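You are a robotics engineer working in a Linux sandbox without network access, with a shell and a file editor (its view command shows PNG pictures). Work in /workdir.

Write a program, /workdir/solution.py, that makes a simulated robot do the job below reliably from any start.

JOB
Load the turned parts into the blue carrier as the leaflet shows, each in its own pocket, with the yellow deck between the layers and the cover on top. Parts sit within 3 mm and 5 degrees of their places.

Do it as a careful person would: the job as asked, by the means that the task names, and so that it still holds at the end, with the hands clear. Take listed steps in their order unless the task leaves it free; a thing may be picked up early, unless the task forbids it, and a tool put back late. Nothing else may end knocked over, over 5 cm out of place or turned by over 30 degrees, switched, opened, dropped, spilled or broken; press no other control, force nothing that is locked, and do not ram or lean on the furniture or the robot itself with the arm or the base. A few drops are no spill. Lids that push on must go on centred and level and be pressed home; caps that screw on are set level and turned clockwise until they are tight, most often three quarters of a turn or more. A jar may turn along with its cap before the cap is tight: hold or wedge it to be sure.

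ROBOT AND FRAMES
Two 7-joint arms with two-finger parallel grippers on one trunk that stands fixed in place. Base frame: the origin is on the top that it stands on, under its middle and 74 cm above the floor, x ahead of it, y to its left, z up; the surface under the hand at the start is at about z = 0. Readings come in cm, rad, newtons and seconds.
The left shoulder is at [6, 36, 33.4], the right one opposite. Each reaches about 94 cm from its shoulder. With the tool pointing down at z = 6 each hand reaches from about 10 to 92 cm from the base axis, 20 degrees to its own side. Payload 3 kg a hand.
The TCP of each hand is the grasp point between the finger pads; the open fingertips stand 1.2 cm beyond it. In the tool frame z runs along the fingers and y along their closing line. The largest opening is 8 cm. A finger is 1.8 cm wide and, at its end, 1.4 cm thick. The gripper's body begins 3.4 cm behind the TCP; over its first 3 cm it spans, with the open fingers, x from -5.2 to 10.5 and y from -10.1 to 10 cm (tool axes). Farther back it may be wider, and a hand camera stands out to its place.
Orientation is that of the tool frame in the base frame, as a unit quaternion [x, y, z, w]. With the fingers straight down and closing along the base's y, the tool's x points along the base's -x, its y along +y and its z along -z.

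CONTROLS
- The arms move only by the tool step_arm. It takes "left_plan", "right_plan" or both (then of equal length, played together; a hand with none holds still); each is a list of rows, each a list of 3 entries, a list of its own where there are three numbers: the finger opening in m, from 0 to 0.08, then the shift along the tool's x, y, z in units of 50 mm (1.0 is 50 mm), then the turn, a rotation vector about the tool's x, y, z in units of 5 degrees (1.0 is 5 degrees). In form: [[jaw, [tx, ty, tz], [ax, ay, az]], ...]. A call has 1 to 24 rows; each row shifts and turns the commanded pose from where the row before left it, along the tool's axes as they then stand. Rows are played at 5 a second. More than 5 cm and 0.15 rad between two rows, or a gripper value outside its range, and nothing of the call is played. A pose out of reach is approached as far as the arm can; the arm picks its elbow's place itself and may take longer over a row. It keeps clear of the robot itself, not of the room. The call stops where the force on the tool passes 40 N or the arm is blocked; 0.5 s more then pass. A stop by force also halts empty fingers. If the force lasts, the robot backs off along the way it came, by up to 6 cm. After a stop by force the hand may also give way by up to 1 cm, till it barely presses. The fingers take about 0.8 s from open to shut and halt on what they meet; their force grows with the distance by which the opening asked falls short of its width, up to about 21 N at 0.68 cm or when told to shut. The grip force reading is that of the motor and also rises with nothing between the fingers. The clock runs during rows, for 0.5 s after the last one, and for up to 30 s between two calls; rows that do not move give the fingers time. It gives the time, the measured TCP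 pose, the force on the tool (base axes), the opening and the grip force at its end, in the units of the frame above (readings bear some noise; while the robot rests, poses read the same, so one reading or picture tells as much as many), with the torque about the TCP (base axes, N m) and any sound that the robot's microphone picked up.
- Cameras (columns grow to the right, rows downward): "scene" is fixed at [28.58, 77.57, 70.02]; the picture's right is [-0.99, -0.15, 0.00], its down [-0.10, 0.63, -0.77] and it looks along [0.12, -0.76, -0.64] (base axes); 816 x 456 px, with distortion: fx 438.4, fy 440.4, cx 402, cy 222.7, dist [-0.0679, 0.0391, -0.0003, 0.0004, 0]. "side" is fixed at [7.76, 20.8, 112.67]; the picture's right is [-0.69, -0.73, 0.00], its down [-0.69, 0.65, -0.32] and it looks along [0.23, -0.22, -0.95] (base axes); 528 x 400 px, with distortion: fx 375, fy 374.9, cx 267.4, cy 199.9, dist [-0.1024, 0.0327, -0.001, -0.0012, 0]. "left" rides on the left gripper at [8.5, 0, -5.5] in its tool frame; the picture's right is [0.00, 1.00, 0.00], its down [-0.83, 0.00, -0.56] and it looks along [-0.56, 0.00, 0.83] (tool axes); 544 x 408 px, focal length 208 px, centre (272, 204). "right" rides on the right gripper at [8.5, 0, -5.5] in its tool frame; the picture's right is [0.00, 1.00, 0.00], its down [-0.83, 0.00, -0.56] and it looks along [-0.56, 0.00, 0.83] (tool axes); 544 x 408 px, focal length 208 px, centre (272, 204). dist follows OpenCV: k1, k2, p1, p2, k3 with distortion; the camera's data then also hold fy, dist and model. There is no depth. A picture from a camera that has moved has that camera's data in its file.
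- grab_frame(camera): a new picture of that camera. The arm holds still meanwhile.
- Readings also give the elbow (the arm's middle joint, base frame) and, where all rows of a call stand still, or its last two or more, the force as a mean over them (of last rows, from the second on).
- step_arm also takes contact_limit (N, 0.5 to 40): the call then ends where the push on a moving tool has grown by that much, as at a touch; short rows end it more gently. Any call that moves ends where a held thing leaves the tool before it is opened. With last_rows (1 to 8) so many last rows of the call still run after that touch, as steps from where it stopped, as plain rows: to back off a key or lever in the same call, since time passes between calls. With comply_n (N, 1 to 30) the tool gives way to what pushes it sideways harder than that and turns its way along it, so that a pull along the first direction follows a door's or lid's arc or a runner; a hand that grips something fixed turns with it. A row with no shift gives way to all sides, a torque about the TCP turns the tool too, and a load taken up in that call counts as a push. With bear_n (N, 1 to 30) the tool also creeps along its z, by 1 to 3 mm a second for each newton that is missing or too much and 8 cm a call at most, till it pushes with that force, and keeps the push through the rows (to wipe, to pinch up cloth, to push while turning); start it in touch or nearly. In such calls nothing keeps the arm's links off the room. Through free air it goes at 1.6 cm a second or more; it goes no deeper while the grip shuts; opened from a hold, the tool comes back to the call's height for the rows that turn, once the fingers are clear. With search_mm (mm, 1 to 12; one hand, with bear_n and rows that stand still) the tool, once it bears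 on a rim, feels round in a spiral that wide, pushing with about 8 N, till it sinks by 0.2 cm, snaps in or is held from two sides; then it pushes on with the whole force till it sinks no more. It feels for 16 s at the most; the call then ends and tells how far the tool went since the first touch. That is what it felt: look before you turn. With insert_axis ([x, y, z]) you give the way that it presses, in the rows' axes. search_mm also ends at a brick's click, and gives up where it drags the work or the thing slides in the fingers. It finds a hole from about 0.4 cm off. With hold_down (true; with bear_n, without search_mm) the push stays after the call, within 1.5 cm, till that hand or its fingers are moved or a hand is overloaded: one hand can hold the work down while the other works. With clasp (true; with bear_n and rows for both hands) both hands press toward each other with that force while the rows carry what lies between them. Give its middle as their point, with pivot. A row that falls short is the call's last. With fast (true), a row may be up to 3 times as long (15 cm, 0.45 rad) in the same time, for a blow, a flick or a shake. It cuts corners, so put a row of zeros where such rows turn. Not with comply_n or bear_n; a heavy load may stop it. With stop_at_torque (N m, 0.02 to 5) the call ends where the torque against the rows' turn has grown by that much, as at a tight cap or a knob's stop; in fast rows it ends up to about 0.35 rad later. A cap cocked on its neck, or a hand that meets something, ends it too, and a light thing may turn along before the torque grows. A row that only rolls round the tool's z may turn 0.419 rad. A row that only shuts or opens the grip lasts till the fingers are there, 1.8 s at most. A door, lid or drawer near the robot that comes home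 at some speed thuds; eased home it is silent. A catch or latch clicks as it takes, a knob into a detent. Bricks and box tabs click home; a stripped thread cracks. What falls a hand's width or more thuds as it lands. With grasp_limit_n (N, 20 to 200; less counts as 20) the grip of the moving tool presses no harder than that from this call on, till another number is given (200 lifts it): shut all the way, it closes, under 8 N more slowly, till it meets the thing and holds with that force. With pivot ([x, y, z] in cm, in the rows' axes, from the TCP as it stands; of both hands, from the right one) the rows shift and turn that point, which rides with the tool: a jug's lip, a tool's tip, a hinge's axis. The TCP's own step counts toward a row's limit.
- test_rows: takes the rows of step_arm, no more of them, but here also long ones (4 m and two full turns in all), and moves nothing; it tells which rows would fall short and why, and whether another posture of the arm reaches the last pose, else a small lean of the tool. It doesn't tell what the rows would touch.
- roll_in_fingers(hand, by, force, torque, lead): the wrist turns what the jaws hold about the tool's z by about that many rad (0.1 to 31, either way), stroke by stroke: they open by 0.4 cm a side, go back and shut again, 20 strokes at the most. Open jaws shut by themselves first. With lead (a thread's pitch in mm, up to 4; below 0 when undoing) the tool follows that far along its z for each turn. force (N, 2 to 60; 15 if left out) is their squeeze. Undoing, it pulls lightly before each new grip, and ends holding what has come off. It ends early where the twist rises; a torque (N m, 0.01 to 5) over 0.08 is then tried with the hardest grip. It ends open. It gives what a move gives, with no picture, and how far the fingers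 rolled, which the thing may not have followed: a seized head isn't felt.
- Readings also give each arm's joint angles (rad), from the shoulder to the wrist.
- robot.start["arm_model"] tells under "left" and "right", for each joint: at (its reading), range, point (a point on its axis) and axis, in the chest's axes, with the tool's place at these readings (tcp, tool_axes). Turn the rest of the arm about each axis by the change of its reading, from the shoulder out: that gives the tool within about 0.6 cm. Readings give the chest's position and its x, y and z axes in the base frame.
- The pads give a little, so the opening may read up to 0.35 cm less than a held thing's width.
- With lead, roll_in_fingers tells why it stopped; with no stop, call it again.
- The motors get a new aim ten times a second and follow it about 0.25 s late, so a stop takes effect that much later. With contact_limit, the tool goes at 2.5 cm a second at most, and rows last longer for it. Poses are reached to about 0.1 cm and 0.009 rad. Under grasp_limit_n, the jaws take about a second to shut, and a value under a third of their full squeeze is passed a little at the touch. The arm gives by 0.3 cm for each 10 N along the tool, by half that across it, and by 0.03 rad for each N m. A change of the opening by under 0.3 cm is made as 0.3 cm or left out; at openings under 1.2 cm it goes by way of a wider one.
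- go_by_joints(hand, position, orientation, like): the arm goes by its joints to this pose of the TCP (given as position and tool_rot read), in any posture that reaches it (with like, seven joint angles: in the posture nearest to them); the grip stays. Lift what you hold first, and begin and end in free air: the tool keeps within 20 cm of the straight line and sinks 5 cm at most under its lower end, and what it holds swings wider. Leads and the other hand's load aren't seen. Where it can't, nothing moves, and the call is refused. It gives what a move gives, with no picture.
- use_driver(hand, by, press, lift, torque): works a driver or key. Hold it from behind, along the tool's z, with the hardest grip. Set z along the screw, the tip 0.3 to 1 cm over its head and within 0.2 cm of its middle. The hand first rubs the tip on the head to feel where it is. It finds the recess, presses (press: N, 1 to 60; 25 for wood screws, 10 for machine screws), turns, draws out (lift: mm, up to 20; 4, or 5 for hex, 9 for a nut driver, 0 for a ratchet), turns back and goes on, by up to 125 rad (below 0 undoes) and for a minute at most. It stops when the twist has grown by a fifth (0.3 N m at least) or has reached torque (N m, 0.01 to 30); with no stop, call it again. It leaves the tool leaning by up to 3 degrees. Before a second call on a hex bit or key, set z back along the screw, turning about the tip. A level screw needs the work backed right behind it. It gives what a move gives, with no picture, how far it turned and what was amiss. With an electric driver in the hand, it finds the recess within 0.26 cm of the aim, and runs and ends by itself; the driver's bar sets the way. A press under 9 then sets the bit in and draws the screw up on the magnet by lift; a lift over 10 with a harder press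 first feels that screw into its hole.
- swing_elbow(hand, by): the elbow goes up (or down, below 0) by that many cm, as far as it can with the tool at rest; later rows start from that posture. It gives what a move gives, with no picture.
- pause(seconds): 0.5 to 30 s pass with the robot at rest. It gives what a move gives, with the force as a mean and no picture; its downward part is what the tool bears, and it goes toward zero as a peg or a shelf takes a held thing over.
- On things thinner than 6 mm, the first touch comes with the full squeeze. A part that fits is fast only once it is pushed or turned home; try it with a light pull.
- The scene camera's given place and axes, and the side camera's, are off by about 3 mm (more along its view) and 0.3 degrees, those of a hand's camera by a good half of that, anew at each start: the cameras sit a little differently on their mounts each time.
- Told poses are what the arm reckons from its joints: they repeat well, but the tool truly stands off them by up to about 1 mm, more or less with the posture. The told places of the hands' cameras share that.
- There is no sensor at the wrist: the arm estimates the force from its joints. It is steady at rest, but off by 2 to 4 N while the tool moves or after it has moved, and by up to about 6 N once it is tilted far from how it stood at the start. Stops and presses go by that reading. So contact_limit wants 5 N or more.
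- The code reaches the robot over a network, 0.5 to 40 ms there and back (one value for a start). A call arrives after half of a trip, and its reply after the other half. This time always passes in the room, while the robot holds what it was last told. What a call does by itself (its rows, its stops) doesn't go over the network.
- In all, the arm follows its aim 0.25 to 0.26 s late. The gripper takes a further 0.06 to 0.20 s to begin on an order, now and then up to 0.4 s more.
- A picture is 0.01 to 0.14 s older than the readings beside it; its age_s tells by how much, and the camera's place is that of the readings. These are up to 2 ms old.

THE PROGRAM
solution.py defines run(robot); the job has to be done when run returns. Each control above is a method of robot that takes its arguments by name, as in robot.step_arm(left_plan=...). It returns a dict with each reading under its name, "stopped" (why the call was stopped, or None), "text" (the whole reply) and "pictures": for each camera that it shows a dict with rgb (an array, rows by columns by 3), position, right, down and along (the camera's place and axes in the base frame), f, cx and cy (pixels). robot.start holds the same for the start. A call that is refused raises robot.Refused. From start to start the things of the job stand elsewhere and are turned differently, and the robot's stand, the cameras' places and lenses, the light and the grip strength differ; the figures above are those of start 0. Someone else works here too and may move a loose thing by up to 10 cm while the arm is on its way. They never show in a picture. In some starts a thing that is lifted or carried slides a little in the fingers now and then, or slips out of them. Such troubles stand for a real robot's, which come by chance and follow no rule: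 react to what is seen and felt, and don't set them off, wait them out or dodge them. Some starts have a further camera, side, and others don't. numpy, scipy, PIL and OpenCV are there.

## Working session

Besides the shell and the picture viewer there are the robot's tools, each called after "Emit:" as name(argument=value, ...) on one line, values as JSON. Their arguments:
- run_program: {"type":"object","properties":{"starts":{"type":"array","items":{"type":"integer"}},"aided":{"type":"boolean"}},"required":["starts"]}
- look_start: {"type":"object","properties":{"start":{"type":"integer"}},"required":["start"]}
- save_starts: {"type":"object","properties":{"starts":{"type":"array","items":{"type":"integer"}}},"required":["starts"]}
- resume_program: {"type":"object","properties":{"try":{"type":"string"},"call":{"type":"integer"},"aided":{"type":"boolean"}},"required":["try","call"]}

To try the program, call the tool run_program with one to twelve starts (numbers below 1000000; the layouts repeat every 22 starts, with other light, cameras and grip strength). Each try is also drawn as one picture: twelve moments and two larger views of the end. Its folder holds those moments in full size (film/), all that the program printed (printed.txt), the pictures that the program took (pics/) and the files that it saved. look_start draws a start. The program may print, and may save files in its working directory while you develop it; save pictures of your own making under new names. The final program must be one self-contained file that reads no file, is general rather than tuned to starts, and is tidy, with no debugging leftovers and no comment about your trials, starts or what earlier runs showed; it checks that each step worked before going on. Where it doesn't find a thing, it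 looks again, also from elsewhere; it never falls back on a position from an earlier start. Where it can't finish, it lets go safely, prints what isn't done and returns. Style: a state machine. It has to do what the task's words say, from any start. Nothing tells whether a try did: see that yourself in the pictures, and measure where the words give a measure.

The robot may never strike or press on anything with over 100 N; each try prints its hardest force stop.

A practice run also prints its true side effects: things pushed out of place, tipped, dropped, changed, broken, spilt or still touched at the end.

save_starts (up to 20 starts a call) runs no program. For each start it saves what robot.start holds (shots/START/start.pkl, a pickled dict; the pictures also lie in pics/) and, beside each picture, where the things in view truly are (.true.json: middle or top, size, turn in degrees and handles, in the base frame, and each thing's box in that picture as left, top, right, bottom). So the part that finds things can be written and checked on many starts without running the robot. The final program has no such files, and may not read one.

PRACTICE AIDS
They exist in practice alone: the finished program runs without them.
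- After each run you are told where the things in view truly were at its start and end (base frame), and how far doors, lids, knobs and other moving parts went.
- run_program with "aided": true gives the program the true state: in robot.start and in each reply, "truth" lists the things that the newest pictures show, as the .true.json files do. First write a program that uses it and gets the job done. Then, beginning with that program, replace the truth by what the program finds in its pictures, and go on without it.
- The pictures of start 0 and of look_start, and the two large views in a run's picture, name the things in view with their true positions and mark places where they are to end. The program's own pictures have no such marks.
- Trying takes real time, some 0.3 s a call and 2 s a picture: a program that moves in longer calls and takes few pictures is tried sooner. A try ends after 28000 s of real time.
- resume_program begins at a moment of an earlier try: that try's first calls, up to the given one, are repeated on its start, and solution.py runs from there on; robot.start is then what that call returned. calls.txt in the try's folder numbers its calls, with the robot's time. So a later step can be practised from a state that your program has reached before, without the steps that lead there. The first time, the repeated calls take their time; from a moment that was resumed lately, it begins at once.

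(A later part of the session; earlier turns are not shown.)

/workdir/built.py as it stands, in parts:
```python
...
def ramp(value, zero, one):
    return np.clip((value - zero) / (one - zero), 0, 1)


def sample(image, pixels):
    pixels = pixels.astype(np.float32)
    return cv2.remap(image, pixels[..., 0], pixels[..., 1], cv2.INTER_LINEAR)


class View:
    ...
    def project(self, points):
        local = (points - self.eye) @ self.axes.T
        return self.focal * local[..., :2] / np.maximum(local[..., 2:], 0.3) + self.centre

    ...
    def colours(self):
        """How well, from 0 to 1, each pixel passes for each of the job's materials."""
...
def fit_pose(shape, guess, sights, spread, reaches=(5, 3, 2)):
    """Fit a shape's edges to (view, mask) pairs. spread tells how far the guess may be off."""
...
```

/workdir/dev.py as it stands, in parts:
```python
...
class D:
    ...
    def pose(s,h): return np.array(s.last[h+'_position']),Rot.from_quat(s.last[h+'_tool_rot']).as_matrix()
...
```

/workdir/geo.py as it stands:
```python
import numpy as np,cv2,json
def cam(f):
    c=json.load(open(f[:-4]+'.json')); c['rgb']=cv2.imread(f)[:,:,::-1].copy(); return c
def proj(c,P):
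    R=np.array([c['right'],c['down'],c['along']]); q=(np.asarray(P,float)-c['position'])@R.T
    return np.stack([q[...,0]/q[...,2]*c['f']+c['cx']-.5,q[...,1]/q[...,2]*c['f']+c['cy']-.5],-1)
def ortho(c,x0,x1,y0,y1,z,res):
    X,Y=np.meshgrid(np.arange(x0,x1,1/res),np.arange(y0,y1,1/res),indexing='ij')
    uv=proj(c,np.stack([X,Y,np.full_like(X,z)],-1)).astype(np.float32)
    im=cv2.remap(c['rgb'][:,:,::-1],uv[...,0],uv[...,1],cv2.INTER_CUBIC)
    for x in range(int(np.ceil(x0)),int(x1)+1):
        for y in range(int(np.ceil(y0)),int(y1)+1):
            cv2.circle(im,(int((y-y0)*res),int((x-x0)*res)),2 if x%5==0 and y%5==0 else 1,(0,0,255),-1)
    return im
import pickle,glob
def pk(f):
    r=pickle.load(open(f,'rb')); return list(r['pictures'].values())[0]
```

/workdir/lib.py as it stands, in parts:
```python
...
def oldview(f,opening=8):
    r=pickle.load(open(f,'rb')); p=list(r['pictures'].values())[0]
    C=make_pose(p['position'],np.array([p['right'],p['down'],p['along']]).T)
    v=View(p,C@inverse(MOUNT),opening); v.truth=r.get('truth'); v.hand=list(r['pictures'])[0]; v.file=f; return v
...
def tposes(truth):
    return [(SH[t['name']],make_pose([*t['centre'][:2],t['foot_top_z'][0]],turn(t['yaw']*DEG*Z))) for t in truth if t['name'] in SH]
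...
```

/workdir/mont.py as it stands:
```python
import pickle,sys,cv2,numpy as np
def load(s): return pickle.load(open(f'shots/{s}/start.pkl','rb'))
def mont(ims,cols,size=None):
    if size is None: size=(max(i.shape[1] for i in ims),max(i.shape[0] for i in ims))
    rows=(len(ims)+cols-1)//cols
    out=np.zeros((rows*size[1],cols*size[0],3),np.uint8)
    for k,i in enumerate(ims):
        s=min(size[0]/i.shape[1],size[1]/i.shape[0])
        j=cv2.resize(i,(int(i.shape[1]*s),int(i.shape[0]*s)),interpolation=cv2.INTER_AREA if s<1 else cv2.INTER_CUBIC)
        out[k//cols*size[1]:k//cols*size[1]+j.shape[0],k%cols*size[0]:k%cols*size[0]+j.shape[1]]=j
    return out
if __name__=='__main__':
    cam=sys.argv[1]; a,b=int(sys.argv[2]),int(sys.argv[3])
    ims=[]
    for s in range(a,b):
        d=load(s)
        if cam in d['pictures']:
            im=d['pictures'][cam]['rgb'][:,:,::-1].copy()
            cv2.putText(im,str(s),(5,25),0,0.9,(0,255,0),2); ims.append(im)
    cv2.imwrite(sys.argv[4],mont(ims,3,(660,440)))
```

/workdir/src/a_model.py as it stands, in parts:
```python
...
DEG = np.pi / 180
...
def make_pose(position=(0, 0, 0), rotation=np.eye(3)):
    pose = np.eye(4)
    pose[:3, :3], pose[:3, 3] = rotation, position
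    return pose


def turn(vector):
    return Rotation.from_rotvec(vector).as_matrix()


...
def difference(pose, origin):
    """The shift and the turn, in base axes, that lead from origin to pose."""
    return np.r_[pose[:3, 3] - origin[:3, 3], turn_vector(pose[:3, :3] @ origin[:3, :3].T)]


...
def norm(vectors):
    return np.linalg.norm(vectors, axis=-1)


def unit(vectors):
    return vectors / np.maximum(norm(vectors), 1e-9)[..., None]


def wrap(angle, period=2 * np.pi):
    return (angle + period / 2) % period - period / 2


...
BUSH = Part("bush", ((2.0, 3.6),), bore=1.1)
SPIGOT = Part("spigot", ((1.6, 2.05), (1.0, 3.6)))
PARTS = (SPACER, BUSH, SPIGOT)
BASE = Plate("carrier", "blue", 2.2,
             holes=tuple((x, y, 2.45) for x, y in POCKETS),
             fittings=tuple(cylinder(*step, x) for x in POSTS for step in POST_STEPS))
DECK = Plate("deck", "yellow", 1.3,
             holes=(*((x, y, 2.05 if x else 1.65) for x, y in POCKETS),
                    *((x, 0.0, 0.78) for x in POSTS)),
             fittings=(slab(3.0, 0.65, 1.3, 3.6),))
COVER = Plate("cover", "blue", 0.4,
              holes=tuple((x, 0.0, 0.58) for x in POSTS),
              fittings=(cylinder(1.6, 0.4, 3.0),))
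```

```bash
cd /workdir; cat > src/c_search.py <<'E'


ON_TABLE = np.array([1.0, 1.0, 0.15, 0.003, 0.003, 0.1])     # spreads for fit_pose
IN_HAND = np.array([0.5, 0.5, 0.5, 0.1, 0.1, 0.1])


class TopView:
    """Several views laid over one another on level planes, as if seen from straight above."""

    def __init__(self, sights, low, high, cell):
        self.sights, self.cell = sights, cell
        xs, ys = (np.arange(low[k], high[k], cell) for k in (0, 1))
        self.grid = np.stack([*np.meshgrid(xs, ys, indexing="ij"), np.zeros((len(xs), len(ys)))], -1)

    def layer(self, colour, height):
        """How much each cell of the plane at that height shows a colour, and whether it is seen."""
        points = self.grid + height * Z
        total, weights = np.zeros((2, *points.shape[:2]), np.float32)
        for view, mask in self.sights:
            pixels = view.project(points)
            distance = norm(points - view.eye)
            steepness = (view.eye[2] - height) / distance
            weight = (sample(mask, pixels) > 0.5) * ramp(steepness, 0.4, 1.0) ** 3 / distance ** 2
            total += weight * sample(view.colours[colour], pixels)
            weights += weight
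        return total / np.maximum(weights, 1e-20), (weights > 0).astype(np.float32)

    def offsets(self, extent):
        steps = np.arange(-int(extent / self.cell), int(extent / self.cell) + 1) * self.cell
        return np.meshgrid(steps, steps, indexing="ij")

    @staticmethod
    def mean(image, region):
        kernel = region.astype(np.float32) / region.sum()
        return cv2.filter2D(image, -1, kernel, borderType=cv2.BORDER_CONSTANT)

    def ring_mean(self, image, inner, outer):
        radius = np.hypot(*self.offsets(outer))
        return self.mean(image, (radius >= inner) & (radius <= outer))

    def peaks(self, score, least, spacing):
        """The cells of a score's maxima, best first."""
        score = score.copy()
        while score.max() > least:
            cell = np.unravel_index(score.argmax(), score.shape)
            yield cell
            score[norm(self.grid - self.grid[cell]) < spacing] = -1


def search_parts(sights, low, high):
    """Guesses (score, shape, pose) of parts that stand on the table between two corners."""
    top = TopView(sights, low, high, 0.2)
    scores = []
    for shape in PARTS:
        radius, height = shape.steps[0]
        grey, seen = top.layer("grey", height)
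        face = top.ring_mean(grey, shape.bore and shape.bore + 0.2, radius - 0.2)
        around = top.ring_mean(grey + 0.4 * (1 - seen), radius + 0.3, radius + 0.9)
        bore = top.ring_mean(grey, 0, shape.bore - 0.2) if shape.bore else 0
        scores.append(face - around - 0.25 * bore)
    best = np.max(scores, axis=0)
    return [(best[cell], PARTS[np.argmax([score[cell] for score in scores])], make_pose(top.grid[cell]))
            for cell in top.peaks(best, 0.4, 3.0)]


def search_plate(shape, sights, low, high, level=0.0):
    """Guesses (score, pose) of a plate whose underside lies at that level."""
    top = TopView(sights, low, high, 0.4)
    colour, seen = top.layer(shape.colour, level + shape.thickness)
    signed = (2 * colour - 1) * seen
    x, y = top.offsets(np.hypot(shape.half_length, shape.half_width) + 2.5)
    yaws = np.arange(0, 180, 3) * DEG
    scores = []
    for yaw in yaws:
        outside = np.maximum(np.abs(x * np.cos(yaw) + y * np.sin(yaw)) - shape.half_length,
                             np.abs(y * np.cos(yaw) - x * np.sin(yaw)) - shape.half_width)
        regions = ((0.2, outside < -1.5), (0.4, np.abs(outside + 0.75) < 0.75),
                   (-0.4, np.abs(outside - 0.95) < 0.75))
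        kernel = sum(weight * region / region.sum() for weight, region in regions)
        scores.append(cv2.filter2D(signed, -1, kernel.astype(np.float32), borderType=cv2.BORDER_CONSTANT))
    best = np.max(scores, axis=0)
    has_handle = top.ring_mean(top.layer("black", level + 3.0)[0], 0, 1.2) > 0.3
    best[has_handle == (shape is BASE)] = -1
    return [(best[cell], make_pose(top.grid[cell] + level * Z,
                                   turn(yaws[np.argmax([score[cell] for score in scores])] * Z)))
            for cell in top.peaks(best, 0.5, 12.0)]
E
sed -i 's/((1.6, 2.05), (1.0, 3.6))/((1.6, 2.15), (1.0, 3.6))/' src/a_model.py
cat > t_survey.py <<'E'
from lib import *
for s in(0,1,4,8,18,20):
    V=[oldview(f) for f in sorted(glob.glob(f'runs/007_start{s}/f*survey*.pkl'))]
    TT=tposes({(t['name'],tuple(np.round(np.array(t['centre'])/1).tolist())):t for v in V for t in v.truth}.values())
    S=[(v,v.unhidden) for v in V]; t=time.time()
    print('start',s)
    for sh in(BASE,DECK,COVER):
        for sc,T in search_plate(sh,S,(-10,-95),(85,95)):
            f=fit_pose(sh,T,S,ON_TABLE); T0=[P for q,P in TT if q is sh][0]
            print(' ',sh.name,round(sc,2),(f.pose-T0)[:3,3],round(wrap(difference(f.pose,T0)[5],np.pi)/DEG,1),f.count,round(f.share,2))
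    got=0;o=[]
    for sc,sh,T in search_parts(S,(-10,-95),(85,95)):
        f=fit_pose(sh,T,[(v,m) for v,m in S if unit(v.eye-T[:3,3])[2]>.6],ON_TABLE,(3,2))
        q,P=min(TT,key=lambda x:norm(x[1][:3,3]-T[:3,3])); e=norm(P[:3,3]-f.pose[:3,3])
        if e<1 and q is sh: got+=1; o.append('%s %.2f/%.2f/%.2f'%(sh.name[:3],sc,f.share,e))
        else: print('  false',sh.name,round(sc,2),f.pose[:3,3],f.count,round(f.share,2),q.name,round(e,1))
    print(' ',got,*o,round(time.time()-t,1))
E
python t_survey.py
```

```text
start 0
  carrier 0.84 [ 0.088 -0.36  -0.188] 0.0 790 0.74
  carrier 0.55 [ 17.787 -18.201  -0.951] 0.4 294 0.23
  deck 0.91 [ 0.12  -0.172 -0.123] 0.0 1006 0.68
  cover 0.85 [ 0.102 -0.258 -0.261] 0.4 505 0.52
  false spigot 0.64 [62.706 62.125 -0.001] 9 0.21 spacer 30.2
  false spigot 0.62 [65.463 69.047  0.007] 11 0.21 spacer 37.3
  false spigot 0.59 [83.6 62.4  0. ] 0 0.0 bush 45.1
  false spigot 0.59 [ 60.639 -21.222  -0.021] 41 0.26 cover 13.7
  false spigot 0.59 [82.954 15.59  -0.005] 23 0.31 bush 33.7
  false spigot 0.56 [72.811 62.093  0.002] 10 0.27 spacer 37.8
  false spacer 0.55 [60.633 16.866 -0.122] 47 0.31 bush 15.4
  false spigot 0.54 [-8.787 93.588 -0.001] 2 0.03 spacer 74.2
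  false spigot 0.53 [ 60.216 -18.085  -0.162] 37 0.22 cover 15.4
  false spigot 0.53 [ 60.647 -13.182  -0.333] 37 0.18 cover 19.5
  false spigot 0.52 [ 60.698 -10.222  -0.081] 44 0.19 deck 20.3
  false spacer 0.52 [ 82.16  -10.039   0.053] 18 0.19 deck 36.9
  false spacer 0.5 [62.938 66.565  0.004] 8 0.21 spacer 33.8
  false spigot 0.5 [  6.469 -45.144   0.001] 30 0.6 bush 9.8
  false spigot 0.49 [ 83.682 -14.995   0.003] 9 0.12 cover 37.1
  false spigot 0.49 [83.244 21.351 -0.019] 8 0.12 bush 32.0
  false spacer 0.48 [12.855 39.334 -0.   ] 9 0.21 spacer 20.7
  false spigot 0.48 [70.2   62.065  0.011] 6 0.14 spacer 35.7
  false spigot 0.48 [ 63.  -93.8   0. ] 0 0.0 spacer 45.9
  false spacer 0.48 [82.919 11.479  0.057] 19 0.23 deck 34.2
  false spacer 0.48 [ 12.288 -31.925   0.003] 9 0.23 spigot 12.1
  false spacer 0.47 [12.039 32.494  0.006] 10 0.26 spacer 14.0
  false spigot 0.46 [60.723 -4.839 -0.065] 57 0.22 deck 16.2
  false spigot 0.46 [ 65.482 -23.622  -0.05 ] 28 0.22 cover 17.0
  false spacer 0.46 [ 12.197 -39.205   0.006] 9 0.23 bush 8.9
  false spigot 0.45 [ 7.06  44.846  0.006] 31 0.62 spacer 27.0
  false spacer 0.45 [ 75.36  -24.066  -0.003] 19 0.24 cover 26.4
  false spigot 0.44 [  7.009 -27.096  -0.031] 44 0.45 spigot 6.7
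  false spigot 0.44 [60.978  0.336 -0.117] 48 0.25 deck 13.3
  false spigot 0.44 [ 1.944  3.101 -0.039] 29 0.35 spacer 19.2
  false spacer 0.44 [60.803  7.672 -0.097] 57 0.26 deck 11.8
  false spigot 0.43 [11.641 20.639  0.001] 6 0.17 spacer 2.6
  false spigot 0.43 [ 82.4 -93.8   0. ] 0 0.0 spacer 54.5
  false spacer 0.42 [79.8 61.   0. ] 0 0.0 bush 41.4
  false spigot 0.41 [ 79.991 -18.578  -0.003] 32 0.4 cover 32.3
  false spigot 0.41 [60.966 10.908 -0.135] 73 0.32 deck 12.7
  false spigot 0.41 [ -8.8 -93.8   0. ] 0 0.0 bush 52.8
  false spigot 0.41 [ 68.963 -23.641   0.023] 29 0.27 cover 20.3
  false spigot 0.4 [-1.323  3.766  0.015] 23 0.24 spacer 20.8
  false spacer 0.4 [-4.966 53.148  0.007] 6 0.15 spacer 39.1
  12 spa 1.00/0.91/0.18 bus 0.99/1.00/0.54 spi 0.99/0.86/0.32 spi 0.98/0.95/0.22 spa 0.97/0.72/0.29 spa 0.97/0.70/0.47 spa 0.97/0.64/0.21 spa 0.95/0.55/0.31 spa 0.91/0.54/0.49 bus 0.88/0.61/0.49 bus 0.88/0.72/0.30 bus 0.73/0.63/0.25 4.3
start 1
  carrier 0.86 [-0.153 -0.023  0.111] -0.4 725 0.68
  carrier 0.58 [ 16.717 -14.881  -1.488] -0.3 693 0.48
  deck 0.94 [-0.059 -0.197  0.134] -0.3 1170 0.83
  cover 0.87 [-0.272  0.032  0.269] -0.3 740 0.67
  false spigot 0.69 [ 84.267 -17.408   0.003] 30 0.48 cover 37.9
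  false spigot 0.65 [ 81.705 -20.756   0.019] 18 0.23 spacer 36.4
  false spigot 0.61 [ 59.192 -11.153  -0.155] 53 0.24 cover 12.4
  false spigot 0.57 [ 83.6 -62.6   0. ] 0 0.0 spacer 50.7
  false spigot 0.57 [68.4 84.6  0. ] 0 0.0 bush 43.1
  false spacer 0.56 [57.134 80.128  0.001] 8 0.1 bush 33.7
  false spacer 0.55 [ 82.665 -14.629  -0.026] 22 0.35 cover 35.5
  false spigot 0.54 [59.221 -0.47  -0.016] 57 0.28 cover 11.6
  false spigot 0.54 [-8.8 93.6  0. ] 0 0.0 spacer 57.3
  false spigot 0.53 [22.26  80.448  0.004] 9 0.09 bush 36.8
  false spigot 0.53 [58.958 -6.016 -0.191] 53 0.21 cover 10.5
  false spacer 0.51 [65.8 80.8  0. ] 0 0.0 bush 38.5
  false spigot 0.5 [81.989 21.89  -0.049] 26 0.3 deck 33.3
  false spigot 0.5 [ -8.8 -93.8   0. ] 0 0.0 bush 65.3
  false spacer 0.5 [51.608 83.091 -0.014] 5 0.05 bush 34.9
  false spigot 0.5 [17.471 41.793 -0.003] 15 0.28 spacer 2.3
  false spigot 0.49 [58.794 85.709  0.021] 9 0.12 bush 39.5
  false spigot 0.48 [71.785 63.141  0.015] 7 0.26 bush 31.1
  false spigot 0.48 [59.753  4.73   0.117] 69 0.27 cover 14.8
  false spigot 0.48 [26.434 80.503  0.002] 9 0.09 bush 35.4
  false spacer 0.48 [63.627 77.179  0.008] 8 0.14 bush 34.3
  false spacer 0.47 [12.087 31.834  0.005] 10 0.25 spacer 11.0
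  false spigot 0.47 [ 65.8 -93.8   0. ] 0 0.0 spacer 68.2
  false spacer 0.47 [ 12.399 -39.219   0.011] 9 0.23 bush 11.0
  false spacer 0.47 [12.598 38.978  0.006] 8 0.21 spacer 7.8
  false spacer 0.47 [ 11.549 -31.517   0.007] 9 0.24 bush 12.7
  false spacer 0.47 [60.159 17.584 -0.216] 47 0.29 deck 13.6
  false spigot 0.46 [  6.8   -44.439   0.001] 24 0.48 bush 18.0
  false spigot 0.45 [60.173 11.34  -0.138] 63 0.28 deck 17.9
  false spigot 0.45 [10.426 22.36   0.022] 29 0.44 spacer 2.6
  false spigot 0.45 [55.029 85.773  0.018] 11 0.12 bush 38.4
  false spigot 0.45 [ 6.938 44.733  0.005] 23 0.46 spacer 12.1
  false spacer 0.44 [ 79.8 -61.4   0. ] 0 0.0 spacer 47.1
  false spacer 0.44 [43.781 80.171  0.003] 8 0.08 bush 31.2
  false spigot 0.44 [61.049 28.067 -0.254] 62 0.25 deck 12.6
  false spigot 0.43 [ 82.2 -93.8   0. ] 0 0.0 spacer 74.6
  false spigot 0.42 [16.691 89.76  -0.004] 10 0.24 spacer 46.3
  false spigot 0.42 [60.807 66.452 -0.009] 13 0.25 bush 24.2
  false spigot 0.42 [63.4 84.6  0. ] 0 0.0 bush 40.5
  false spacer 0.42 [71.681 77.284 -0.016] 7 0.18 bush 39.5
  false spigot 0.42 [75.907 27.761  0.003] 30 0.28 deck 27.2
  false spigot 0.42 [-1.669  4.08  -0.007] 23 0.24 bush 16.2
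  false spigot 0.42 [ 73.275 -61.507  -0.001] 9 0.16 spacer 42.8
  false spacer 0.41 [62.012 80.188 -0.017] 5 0.08 bush 36.0
  false spigot 0.41 [ 80.339 -11.316  -0.095] 47 0.41 cover 32.5
  false spigot 0.41 [ 17.2 -93.8   0. ] 0 0.0 bush 57.3
  false spigot 0.41 [33.585 94.512  0.013] 10 0.19 bush 46.7
  false spacer 0.41 [-4.958 52.885  0.008] 8 0.2 spacer 25.7
  false spacer 0.41 [ -5.288 -53.221   0.011] 8 0.21 bush 32.8
  false spacer 0.41 [ 66.229 -62.603   0.002] 9 0.36 spacer 39.6
  false spigot 0.4 [ 8.955 94.17   0.008] 4 0.07 spacer 51.7
  false spigot 0.4 [-8.376 -5.652 -0.008] 9 0.08 bush 15.9
  12 spa 1.00/1.00/0.14 spa 0.99/0.81/0.30 spa 0.99/0.94/0.34 spa 0.99/0.74/0.32 spi 0.98/0.91/0.02 spa 0.97/0.79/0.08 spi 0.97/0.81/0.33 spa 0.97/0.84/0.08 bus 0.96/0.87/0.30 bus 0.93/0.91/0.29 bus 0.93/1.00/0.19 bus 0.92/0.97/0.16 4.4
start 4
  carrier 0.86 [-0.08  -0.091 -0.042] -0.1 766 0.72
  carrier 0.55 [ 18.461 -13.993  -0.435] -1.6 310 0.24
  deck 0.89 [-0.046  0.018  0.136] -0.3 1233 0.85
  cover 0.86 [ 0.011  0.077 -0.294] 0.4 733 0.74
  false spacer 0.7 [62.4 66.   0. ] 0 0.0 spigot 38.7
  false spigot 0.69 [62.694 61.837 -0.001] 9 0.18 spigot 35.9
  false spigot 0.59 [83.69  19.54  -0.002] 17 0.27 deck 35.7
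  false spigot 0.58 [ 62.473 -24.     -0.12 ] 42 0.28 cover 12.3
  false spigot 0.58 [65.925 69.291  0.004] 11 0.24 spigot 43.5
  false spacer 0.57 [61.514 14.13  -0.038] 54 0.33 deck 13.5
  false spigot 0.56 [83.6 62.6  0. ] 0 0.0 spigot 53.3
  false spigot 0.56 [ 62.27  -20.181  -0.022] 28 0.19 cover 13.1
  false spigot 0.55 [ 62.271 -15.956  -0.047] 34 0.21 cover 15.3
  false spacer 0.55 [82.564 15.979  0.008] 9 0.17 deck 33.5
  false spigot 0.54 [71.665 61.754  0.004] 8 0.15 spigot 42.8
  false spigot 0.54 [ 62.143 -12.834  -0.047] 40 0.21 cover 17.3
  false spigot 0.54 [-8.8 93.6  0. ] 0 0.0 spigot 72.7
  false spigot 0.52 [  6.862 -44.901   0.004] 27 0.54 spacer 18.5
  false spigot 0.51 [62.822 69.278  0.007] 11 0.2 spigot 41.5
  false spigot 0.49 [ 63.2 -93.8   0. ] 0 0.0 spacer 52.2
  false spigot 0.49 [ 82.979 -21.596  -0.012] 30 0.46 cover 32.9
  false spacer 0.48 [ 12.01  -31.564   0.003] 10 0.24 spacer 9.7
  false spacer 0.48 [12.347 39.601  0.005] 9 0.23 spacer 17.1
  false spigot 0.48 [62.206 -7.945 -0.097] 69 0.26 deck 18.4
  false spigot 0.47 [68.956 61.739  0.01 ] 8 0.2 spigot 40.6
  false spigot 0.47 [75.8 81.   0. ] 0 0.0 spigot 58.8
  false spacer 0.46 [11.991 31.996  0.004] 9 0.24 spacer 10.0
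  false spacer 0.46 [61.81   4.837  0.112] 76 0.32 deck 11.4
  false spacer 0.45 [ 83.056 -15.697   0.01 ] 10 0.21 cover 34.2
  false spigot 0.45 [83.  91.4  0. ] 0 0.0 spigot 71.4
  false spigot 0.45 [ 13.147 -24.28    0.003] 5 0.13 spacer 2.6
  false spigot 0.45 [ 6.586 44.69   0.007] 31 0.62 spacer 23.8
  false spigot 0.45 [62.01  -1.443  0.001] 67 0.31 deck 13.9
  false spacer 0.45 [83.841 22.768  0.01 ] 13 0.15 deck 37.2
  false spigot 0.45 [  6.678 -26.87   -0.036] 49 0.47 spacer 9.3
  false spigot 0.45 [16.51  25.226 -0.01 ] 8 0.23 spacer 2.2
  false spigot 0.43 [61.934  9.839 -0.022] 74 0.31 deck 12.0
  false spigot 0.43 [ 6.639 27.305 -0.01 ] 41 0.4 spacer 10.6
  false spigot 0.43 [ 82.2 -93.8   0. ] 0 0.0 spacer 62.2
  false spigot 0.41 [17.4 93.6  0. ] 0 0.0 spigot 59.8
  false spacer 0.41 [-5.359 53.19   0.009] 7 0.18 spacer 37.2
  false spigot 0.4 [84.134  1.538 -0.223] 52 0.23 deck 34.0
  false spigot 0.4 [77.799 60.713  0.012] 12 0.14 spigot 47.4
  false spigot 0.4 [66.382 16.06   0.018] 33 0.2 deck 18.6
  12 spa 1.00/1.00/0.26 spa 1.00/1.00/0.21 spa 0.99/0.77/0.10 spa 0.99/0.76/0.09 spa 0.99/1.00/0.30 spa 0.98/1.00/0.46 spi 0.98/0.90/0.20 spi 0.98/1.00/0.39 bus 0.95/1.00/0.04 bus 0.93/0.83/0.15 bus 0.87/0.92/0.38 bus 0.83/0.85/0.36 4.3
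start 8
  carrier 0.86 [-0.062 -0.085 -0.154] -0.2 663 0.65
  carrier 0.6 [ 16.856 -15.724  -0.081] -2.9 266 0.22
  deck 0.9 [ 0.032 -0.069 -0.106] 0.1 1160 0.73
  cover 0.89 [ 0.155 -0.127 -0.15 ] 0.4 627 0.73
  false spigot 0.69 [61.172 64.686  0.002] 10 0.23 bush 42.5
  false spigot 0.65 [84.313 15.51   0.018] 9 0.15 deck 43.5
  false spigot 0.65 [ 70.06  -64.156   0.017] 6 0.35 bush 29.1
  false spigot 0.58 [ 55.724 -39.073  -0.065] 42 0.15 cover 14.2
  false spigot 0.54 [-8.812 57.216  0.001] 9 0.16 bush 41.1
  false spigot 0.54 [-8.8 93.6  0. ] 0 0.0 spacer 76.0
  false spigot 0.52 [ 80.8 -93.8   0. ] 0 0.0 bush 55.2
  false spigot 0.51 [ 55.485 -24.136   0.132] 69 0.27 cover 14.7
  false spigot 0.51 [ 54.78  -32.838  -0.135] 76 0.29 cover 11.5
  false spigot 0.5 [ 54.848 -36.226  -0.112] 80 0.29 cover 12.2
  false spigot 0.5 [ 54.714 -29.797  -0.109] 66 0.26 cover 11.7
  false spacer 0.49 [ -9.125 -55.828   0.012] 4 0.1 spacer 18.5
  false spacer 0.49 [ 12.421 -38.97    0.009] 9 0.24 spacer 9.7
  false spigot 0.48 [-6.4 46.8  0. ] 0 0.0 bush 30.4
  false spigot 0.48 [ -8.827 -85.768   0.002] 11 0.18 spacer 33.2
  false spigot 0.47 [ 1.047 11.779 -0.039] 23 0.24 spacer 2.4
  false spacer 0.47 [12.323 39.385  0.004] 9 0.23 spacer 21.6
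  false spigot 0.47 [ 83.619 -39.744  -0.001] 1 0.01 cover 41.0
  false spacer 0.47 [ 12.183 -32.115   0.003] 9 0.23 bush 9.6
  false spacer 0.47 [11.888 31.964  0.004] 9 0.23 bush 17.1
  false spacer 0.47 [60.539 62.364  0.011] 7 0.13 bush 40.2
  false spigot 0.46 [ -8.8 -93.8   0. ] 0 0.0 spacer 40.2
  false spigot 0.46 [55.007 -4.188  0.249] 88 0.38 deck 12.4
  false spigot 0.46 [55.289  0.597 -0.15 ] 32 0.17 deck 11.8
  false spigot 0.46 [  6.492 -57.571   0.003] 5 0.12 spacer 2.8
  false spigot 0.46 [ -7.  -47.2   0. ] 0 0.0 spacer 19.5
  false spigot 0.45 [ 6.588 44.862 -0.003] 33 0.66 bush 27.5
  false spigot 0.45 [  6.93  -44.97    0.001] 20 0.4 spacer 10.5
  false spigot 0.45 [ 60.8 -93.4   0. ] 0 0.0 bush 43.5
  false spacer 0.45 [83.4 48.4  0. ] 0 0.0 bush 47.4
  false spigot 0.44 [83.6 62.4  0. ] 0 0.0 bush 55.3
  false spacer 0.44 [ -9.409 -58.951   0.014] 4 0.08 spacer 18.7
  false spigot 0.44 [ 3.4 93.6  0. ] 0 0.0 spacer 70.4
  false spigot 0.43 [-5.316 29.041  0.009] 28 0.44 bush 13.8
  false spigot 0.43 [ -5.673 -28.962   0.006] 24 0.4 bush 27.8
  false spacer 0.43 [-9.299 25.257  0.011] 4 0.08 bush 14.0
  false spigot 0.43 [ 43.384 -32.304  -0.249] 152 0.6 cover 0.3
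  false spacer 0.43 [ -9.128 -62.005   0.008] 2 0.04 spacer 18.9
  false spacer 0.43 [ 2.46   0.146 -0.003] 22 0.23 spacer 9.2
  false spigot 0.43 [  6.888 -27.084  -0.013] 51 0.5 bush 16.0
  false spigot 0.42 [ 55.318 -14.262   0.107] 58 0.24 deck 18.8
  false spacer 0.42 [ -9.237 -66.901   0.01 ] 3 0.06 spacer 20.6
  false spacer 0.41 [-9.473 28.282  0.012] 3 0.06 bush 16.0
  false spacer 0.41 [ -9.269 -69.899   0.011] 3 0.06 spacer 22.1
  false spigot 0.41 [ 15.36  -45.429   0.   ] 5 0.12 spacer 2.7
  false spigot 0.41 [ 6.546 27.17  -0.036] 32 0.32 bush 10.3
  false spigot 0.41 [ 74.312 -84.425   0.002] 10 0.15 bush 43.9
  false spacer 0.4 [ -9.177 -72.71    0.008] 2 0.04 spacer 23.7
  false spacer 0.4 [83.4 42.2  0. ] 0 0.0 bush 45.0
  false spacer 0.4 [-9.782  6.177  0.016] 10 0.1 spacer 13.6
  12 spa 1.00/1.00/0.26 spa 1.00/1.00/0.30 spi 0.99/1.00/0.34 spa 0.99/0.89/0.17 spa 0.99/1.00/0.32 spa 0.99/0.89/0.12 spa 0.98/0.83/0.13 spi 0.98/0.92/0.27 bus 0.95/1.00/0.30 bus 0.87/0.86/0.24 bus 0.85/0.89/0.09 bus 0.80/0.77/0.13 4.4
start 18
  carrier 0.82 [-0.006  0.027 -0.194] 0.0 734 0.76
  carrier 0.58 [ 16.488 -15.211  -1.539] -1.6 622 0.43
  cover 0.84 [-0.019  0.046 -0.216] -0.3 800 0.72
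  false spigot 0.61 [83.332 41.305 -0.063] 21 0.18 deck 33.7
  false spigot 0.59 [59.924  1.629 -0.001] 51 0.24 cover 12.0
  false spigot 0.57 [  6.694 -44.148  -0.002] 27 0.53 bush 25.3
  false spacer 0.57 [61.401 39.368  0.004] 44 0.31 deck 12.3
  false spigot 0.54 [60.052 11.436 -0.137] 45 0.2 cover 13.8
  false spigot 0.53 [59.822  8.167 -0.178] 62 0.24 cover 12.2
  false spigot 0.53 [84.269 15.655  0.018] 28 0.45 cover 37.8
  false spacer 0.53 [79.  92.8  0. ] 0 0.0 bush 52.1
  false spigot 0.53 [59.665  5.216 -0.145] 59 0.23 cover 11.5
  false spigot 0.52 [82.6 93.6  0. ] 0 0.0 bush 55.7
  false spigot 0.52 [ 6.73  27.012 -0.047] 56 0.53 spacer 20.6
  false spacer 0.48 [60.655 17.101 -0.027] 50 0.32 cover 17.8
  false spigot 0.48 [ 83.  -93.8   0. ] 0 0.0 spacer 84.8
  false spigot 0.47 [61.826 35.781  0.125] 85 0.32 deck 14.2
  false spigot 0.47 [ 6.966 44.77   0.001] 24 0.48 spacer 15.8
  false spacer 0.46 [83.159  8.409  0.006] 17 0.17 cover 35.2
  false spacer 0.46 [61.372 30.005 -0.263] 61 0.29 deck 17.6
  false spigot 0.46 [72.039 63.54   0.007] 10 0.45 deck 30.2
  false spigot 0.45 [ 1.948 43.833  0.103] 17 0.18 spacer 20.5
  false spigot 0.45 [ 83.605 -62.35   -0.001] 3 0.03 spacer 58.5
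  false spigot 0.44 [66.109 88.834 -0.004] 13 0.2 bush 39.0
  false spigot 0.44 [64.572 76.305  0.02 ] 16 0.23 bush 32.5
  false spacer 0.43 [60.876 24.275 -0.1  ] 49 0.28 deck 22.0
  false spigot 0.43 [83.88  27.186  0.005] 43 0.23 deck 37.7
  false spigot 0.43 [62.174 72.531 -0.011] 23 0.41 bush 29.2
  false spacer 0.43 [ 82.495 -52.555   0.   ] 3 0.04 spacer 50.6
  false spigot 0.42 [75.4 88.8  0. ] 0 0.0 bush 47.1
  false spigot 0.42 [ 66.8 -93.8   0. ] 0 0.0 spigot 77.0
  false spacer 0.41 [12.636 39.431  0.004] 10 0.23 spacer 9.6
  false spigot 0.41 [  3.352 -43.551   0.003] 16 0.21 bush 25.6
  false spigot 0.41 [ -6.283 -47.062   0.003] 2 0.25 bush 33.2
  12 spa 0.99/1.00/0.31 spa 0.99/0.99/0.21 spa 0.99/0.91/0.19 spa 0.99/0.91/0.16 spi 0.98/1.00/0.21 spa 0.98/0.49/0.43 spa 0.97/0.63/0.35 bus 0.96/1.00/0.22 bus 0.92/1.00/0.21 bus 0.90/0.79/0.39 bus 0.90/0.73/0.39 spi 0.85/0.56/0.60 3.9
start 20
  carrier 0.86 [ 0.078 -0.102  0.036] 0.0 895 0.84
  carrier 0.6 [ 17.51  -18.231  -1.479] -4.1 542 0.43
  deck 0.92 [0.123 0.038 0.119] 0.4 1415 0.95
  cover 0.88 [ 0.113 -0.163 -0.068] -0.1 693 0.74
  false spigot 0.78 [83.196 15.886  0.002] 10 0.15 bush 33.9
  false spigot 0.7 [62.736 61.892 -0.   ] 10 0.21 bush 35.3
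  false spacer 0.68 [62.669 66.67   0.014] 7 0.17 bush 39.8
  false spigot 0.59 [ 49.011 -27.979  -0.187] 180 0.72 cover 0.2
  false spigot 0.58 [66.182 69.232  0.004] 12 0.27 bush 43.3
  false spigot 0.57 [ 62.439 -34.879  -0.233] 65 0.25 cover 15.2
  false spigot 0.56 [ 62.218 -30.534  -0.259] 54 0.21 cover 13.6
  false spigot 0.56 [ 61.98  -25.431  -0.271] 30 0.17 cover 13.3
  false spigot 0.55 [83.451 61.951 -0.009] 6 0.05 bush 46.2
  false spigot 0.55 [70.209 61.844  0.002] 12 0.26 bush 38.2
  false spigot 0.52 [ 58.8 -93.4   0. ] 0 0.0 bush 48.3
  false spigot 0.52 [73.058 61.775 -0.001] 9 0.18 bush 39.6
  false spigot 0.5 [ -8.8 -93.8   0. ] 0 0.0 spacer 50.9
  false spigot 0.5 [62.954 69.166  0.007] 13 0.24 bush 42.3
  false spigot 0.5 [ 62.202 -18.71   -0.001] 61 0.43 cover 16.2
  false spigot 0.49 [83.119 -0.145  0.196] 39 0.16 deck 34.5
  false spigot 0.49 [ 63.  -93.8   0. ] 0 0.0 bush 50.1
  false spigot 0.48 [ 61.884 -22.482  -0.249] 33 0.24 cover 14.1
  false spigot 0.48 [ 83.086 -33.495  -0.011] 33 0.28 cover 34.6
  false spacer 0.48 [ 12.594 -39.315   0.004] 9 0.23 spacer 7.7
  false spacer 0.48 [62.085 -6.14  -0.1  ] 76 0.33 deck 16.1
  false spacer 0.47 [ 12.227 -32.124   0.003] 10 0.25 bush 14.2
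  false spacer 0.47 [61.991  4.124  0.056] 55 0.23 deck 13.2
  false spigot 0.47 [-8.65  93.92   0.002] 4 0.06 spacer 67.2
  false spigot 0.46 [ 5.645 20.746  0.047] 27 0.28 spacer 2.3
  false spigot 0.46 [ 66.689 -20.688   0.068] 41 0.38 cover 19.2
  false spigot 0.46 [ 6.895 27.115 -0.053] 50 0.51 spacer 7.6
  false spigot 0.45 [ 6.619 44.805  0.003] 32 0.64 spacer 22.1
  false spigot 0.45 [ 62.258 -12.278   0.055] 67 0.31 deck 20.4
  false spigot 0.45 [  6.834 -27.029  -0.046] 43 0.41 bush 12.8
  false spigot 0.44 [62.301 -0.998 -0.026] 83 0.4 deck 14.1
  false spigot 0.43 [ 82.2 -93.8   0. ] 0 0.0 bush 60.0
  false spigot 0.43 [ 17.35 -93.79   0.  ] 1 0.02 spigot 46.4
  false spigot 0.41 [31.506 93.355 -0.004] 3 0.06 spacer 56.3
  false spacer 0.41 [12.505 39.533  0.003] 10 0.21 spacer 15.1
  false spigot 0.41 [ 83.948 -16.292   0.011] 16 0.26 cover 36.9
  false spacer 0.4 [ -5.139 -53.037   0.012] 8 0.2 spacer 17.0
  false spacer 0.4 [ 82.768 -21.299  -0.032] 21 0.36 cover 34.5
  false spacer 0.4 [ 83.179 -10.058   0.033] 25 0.26 deck 36.8
  false spigot 0.4 [17.222 93.658  0.001] 2 0.05 spacer 57.4
  12 spa 1.00/1.00/0.22 spa 1.00/0.99/0.09 spa 1.00/0.98/0.10 spi 1.00/1.00/0.28 spa 0.98/1.00/0.29 spi 0.98/1.00/0.13 bus 0.97/0.99/0.16 spa 0.97/0.93/0.30 bus 0.94/0.99/0.17 bus 0.93/1.00/0.21 bus 0.92/0.98/0.31 spa 0.65/0.98/0.37 4.2
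```

```bash
cd /workdir; python - <<'E'
from geo import *
from mont import mont
fs=sorted(glob.glob('runs/007_start20/f*survey*.pkl'))
c=pk(fs[1]); a=ortho(c,-12,22,-58,-24,0,20)
fs=sorted(glob.glob('runs/007_start8/f*survey*.pkl'))
b=ortho(pk(fs[4]),-14,20,-10,24,0,20)
sc=cv2.resize(cv2.imread('shots/8/pics/000_scene.png'),None,fx=1.66,fy=1.66)
cv2.imwrite('tmp/a.png',np.vstack([np.hstack([a,b])[:,:1354],sc[:,:1354]]))
E
```

```text
(no output)
```

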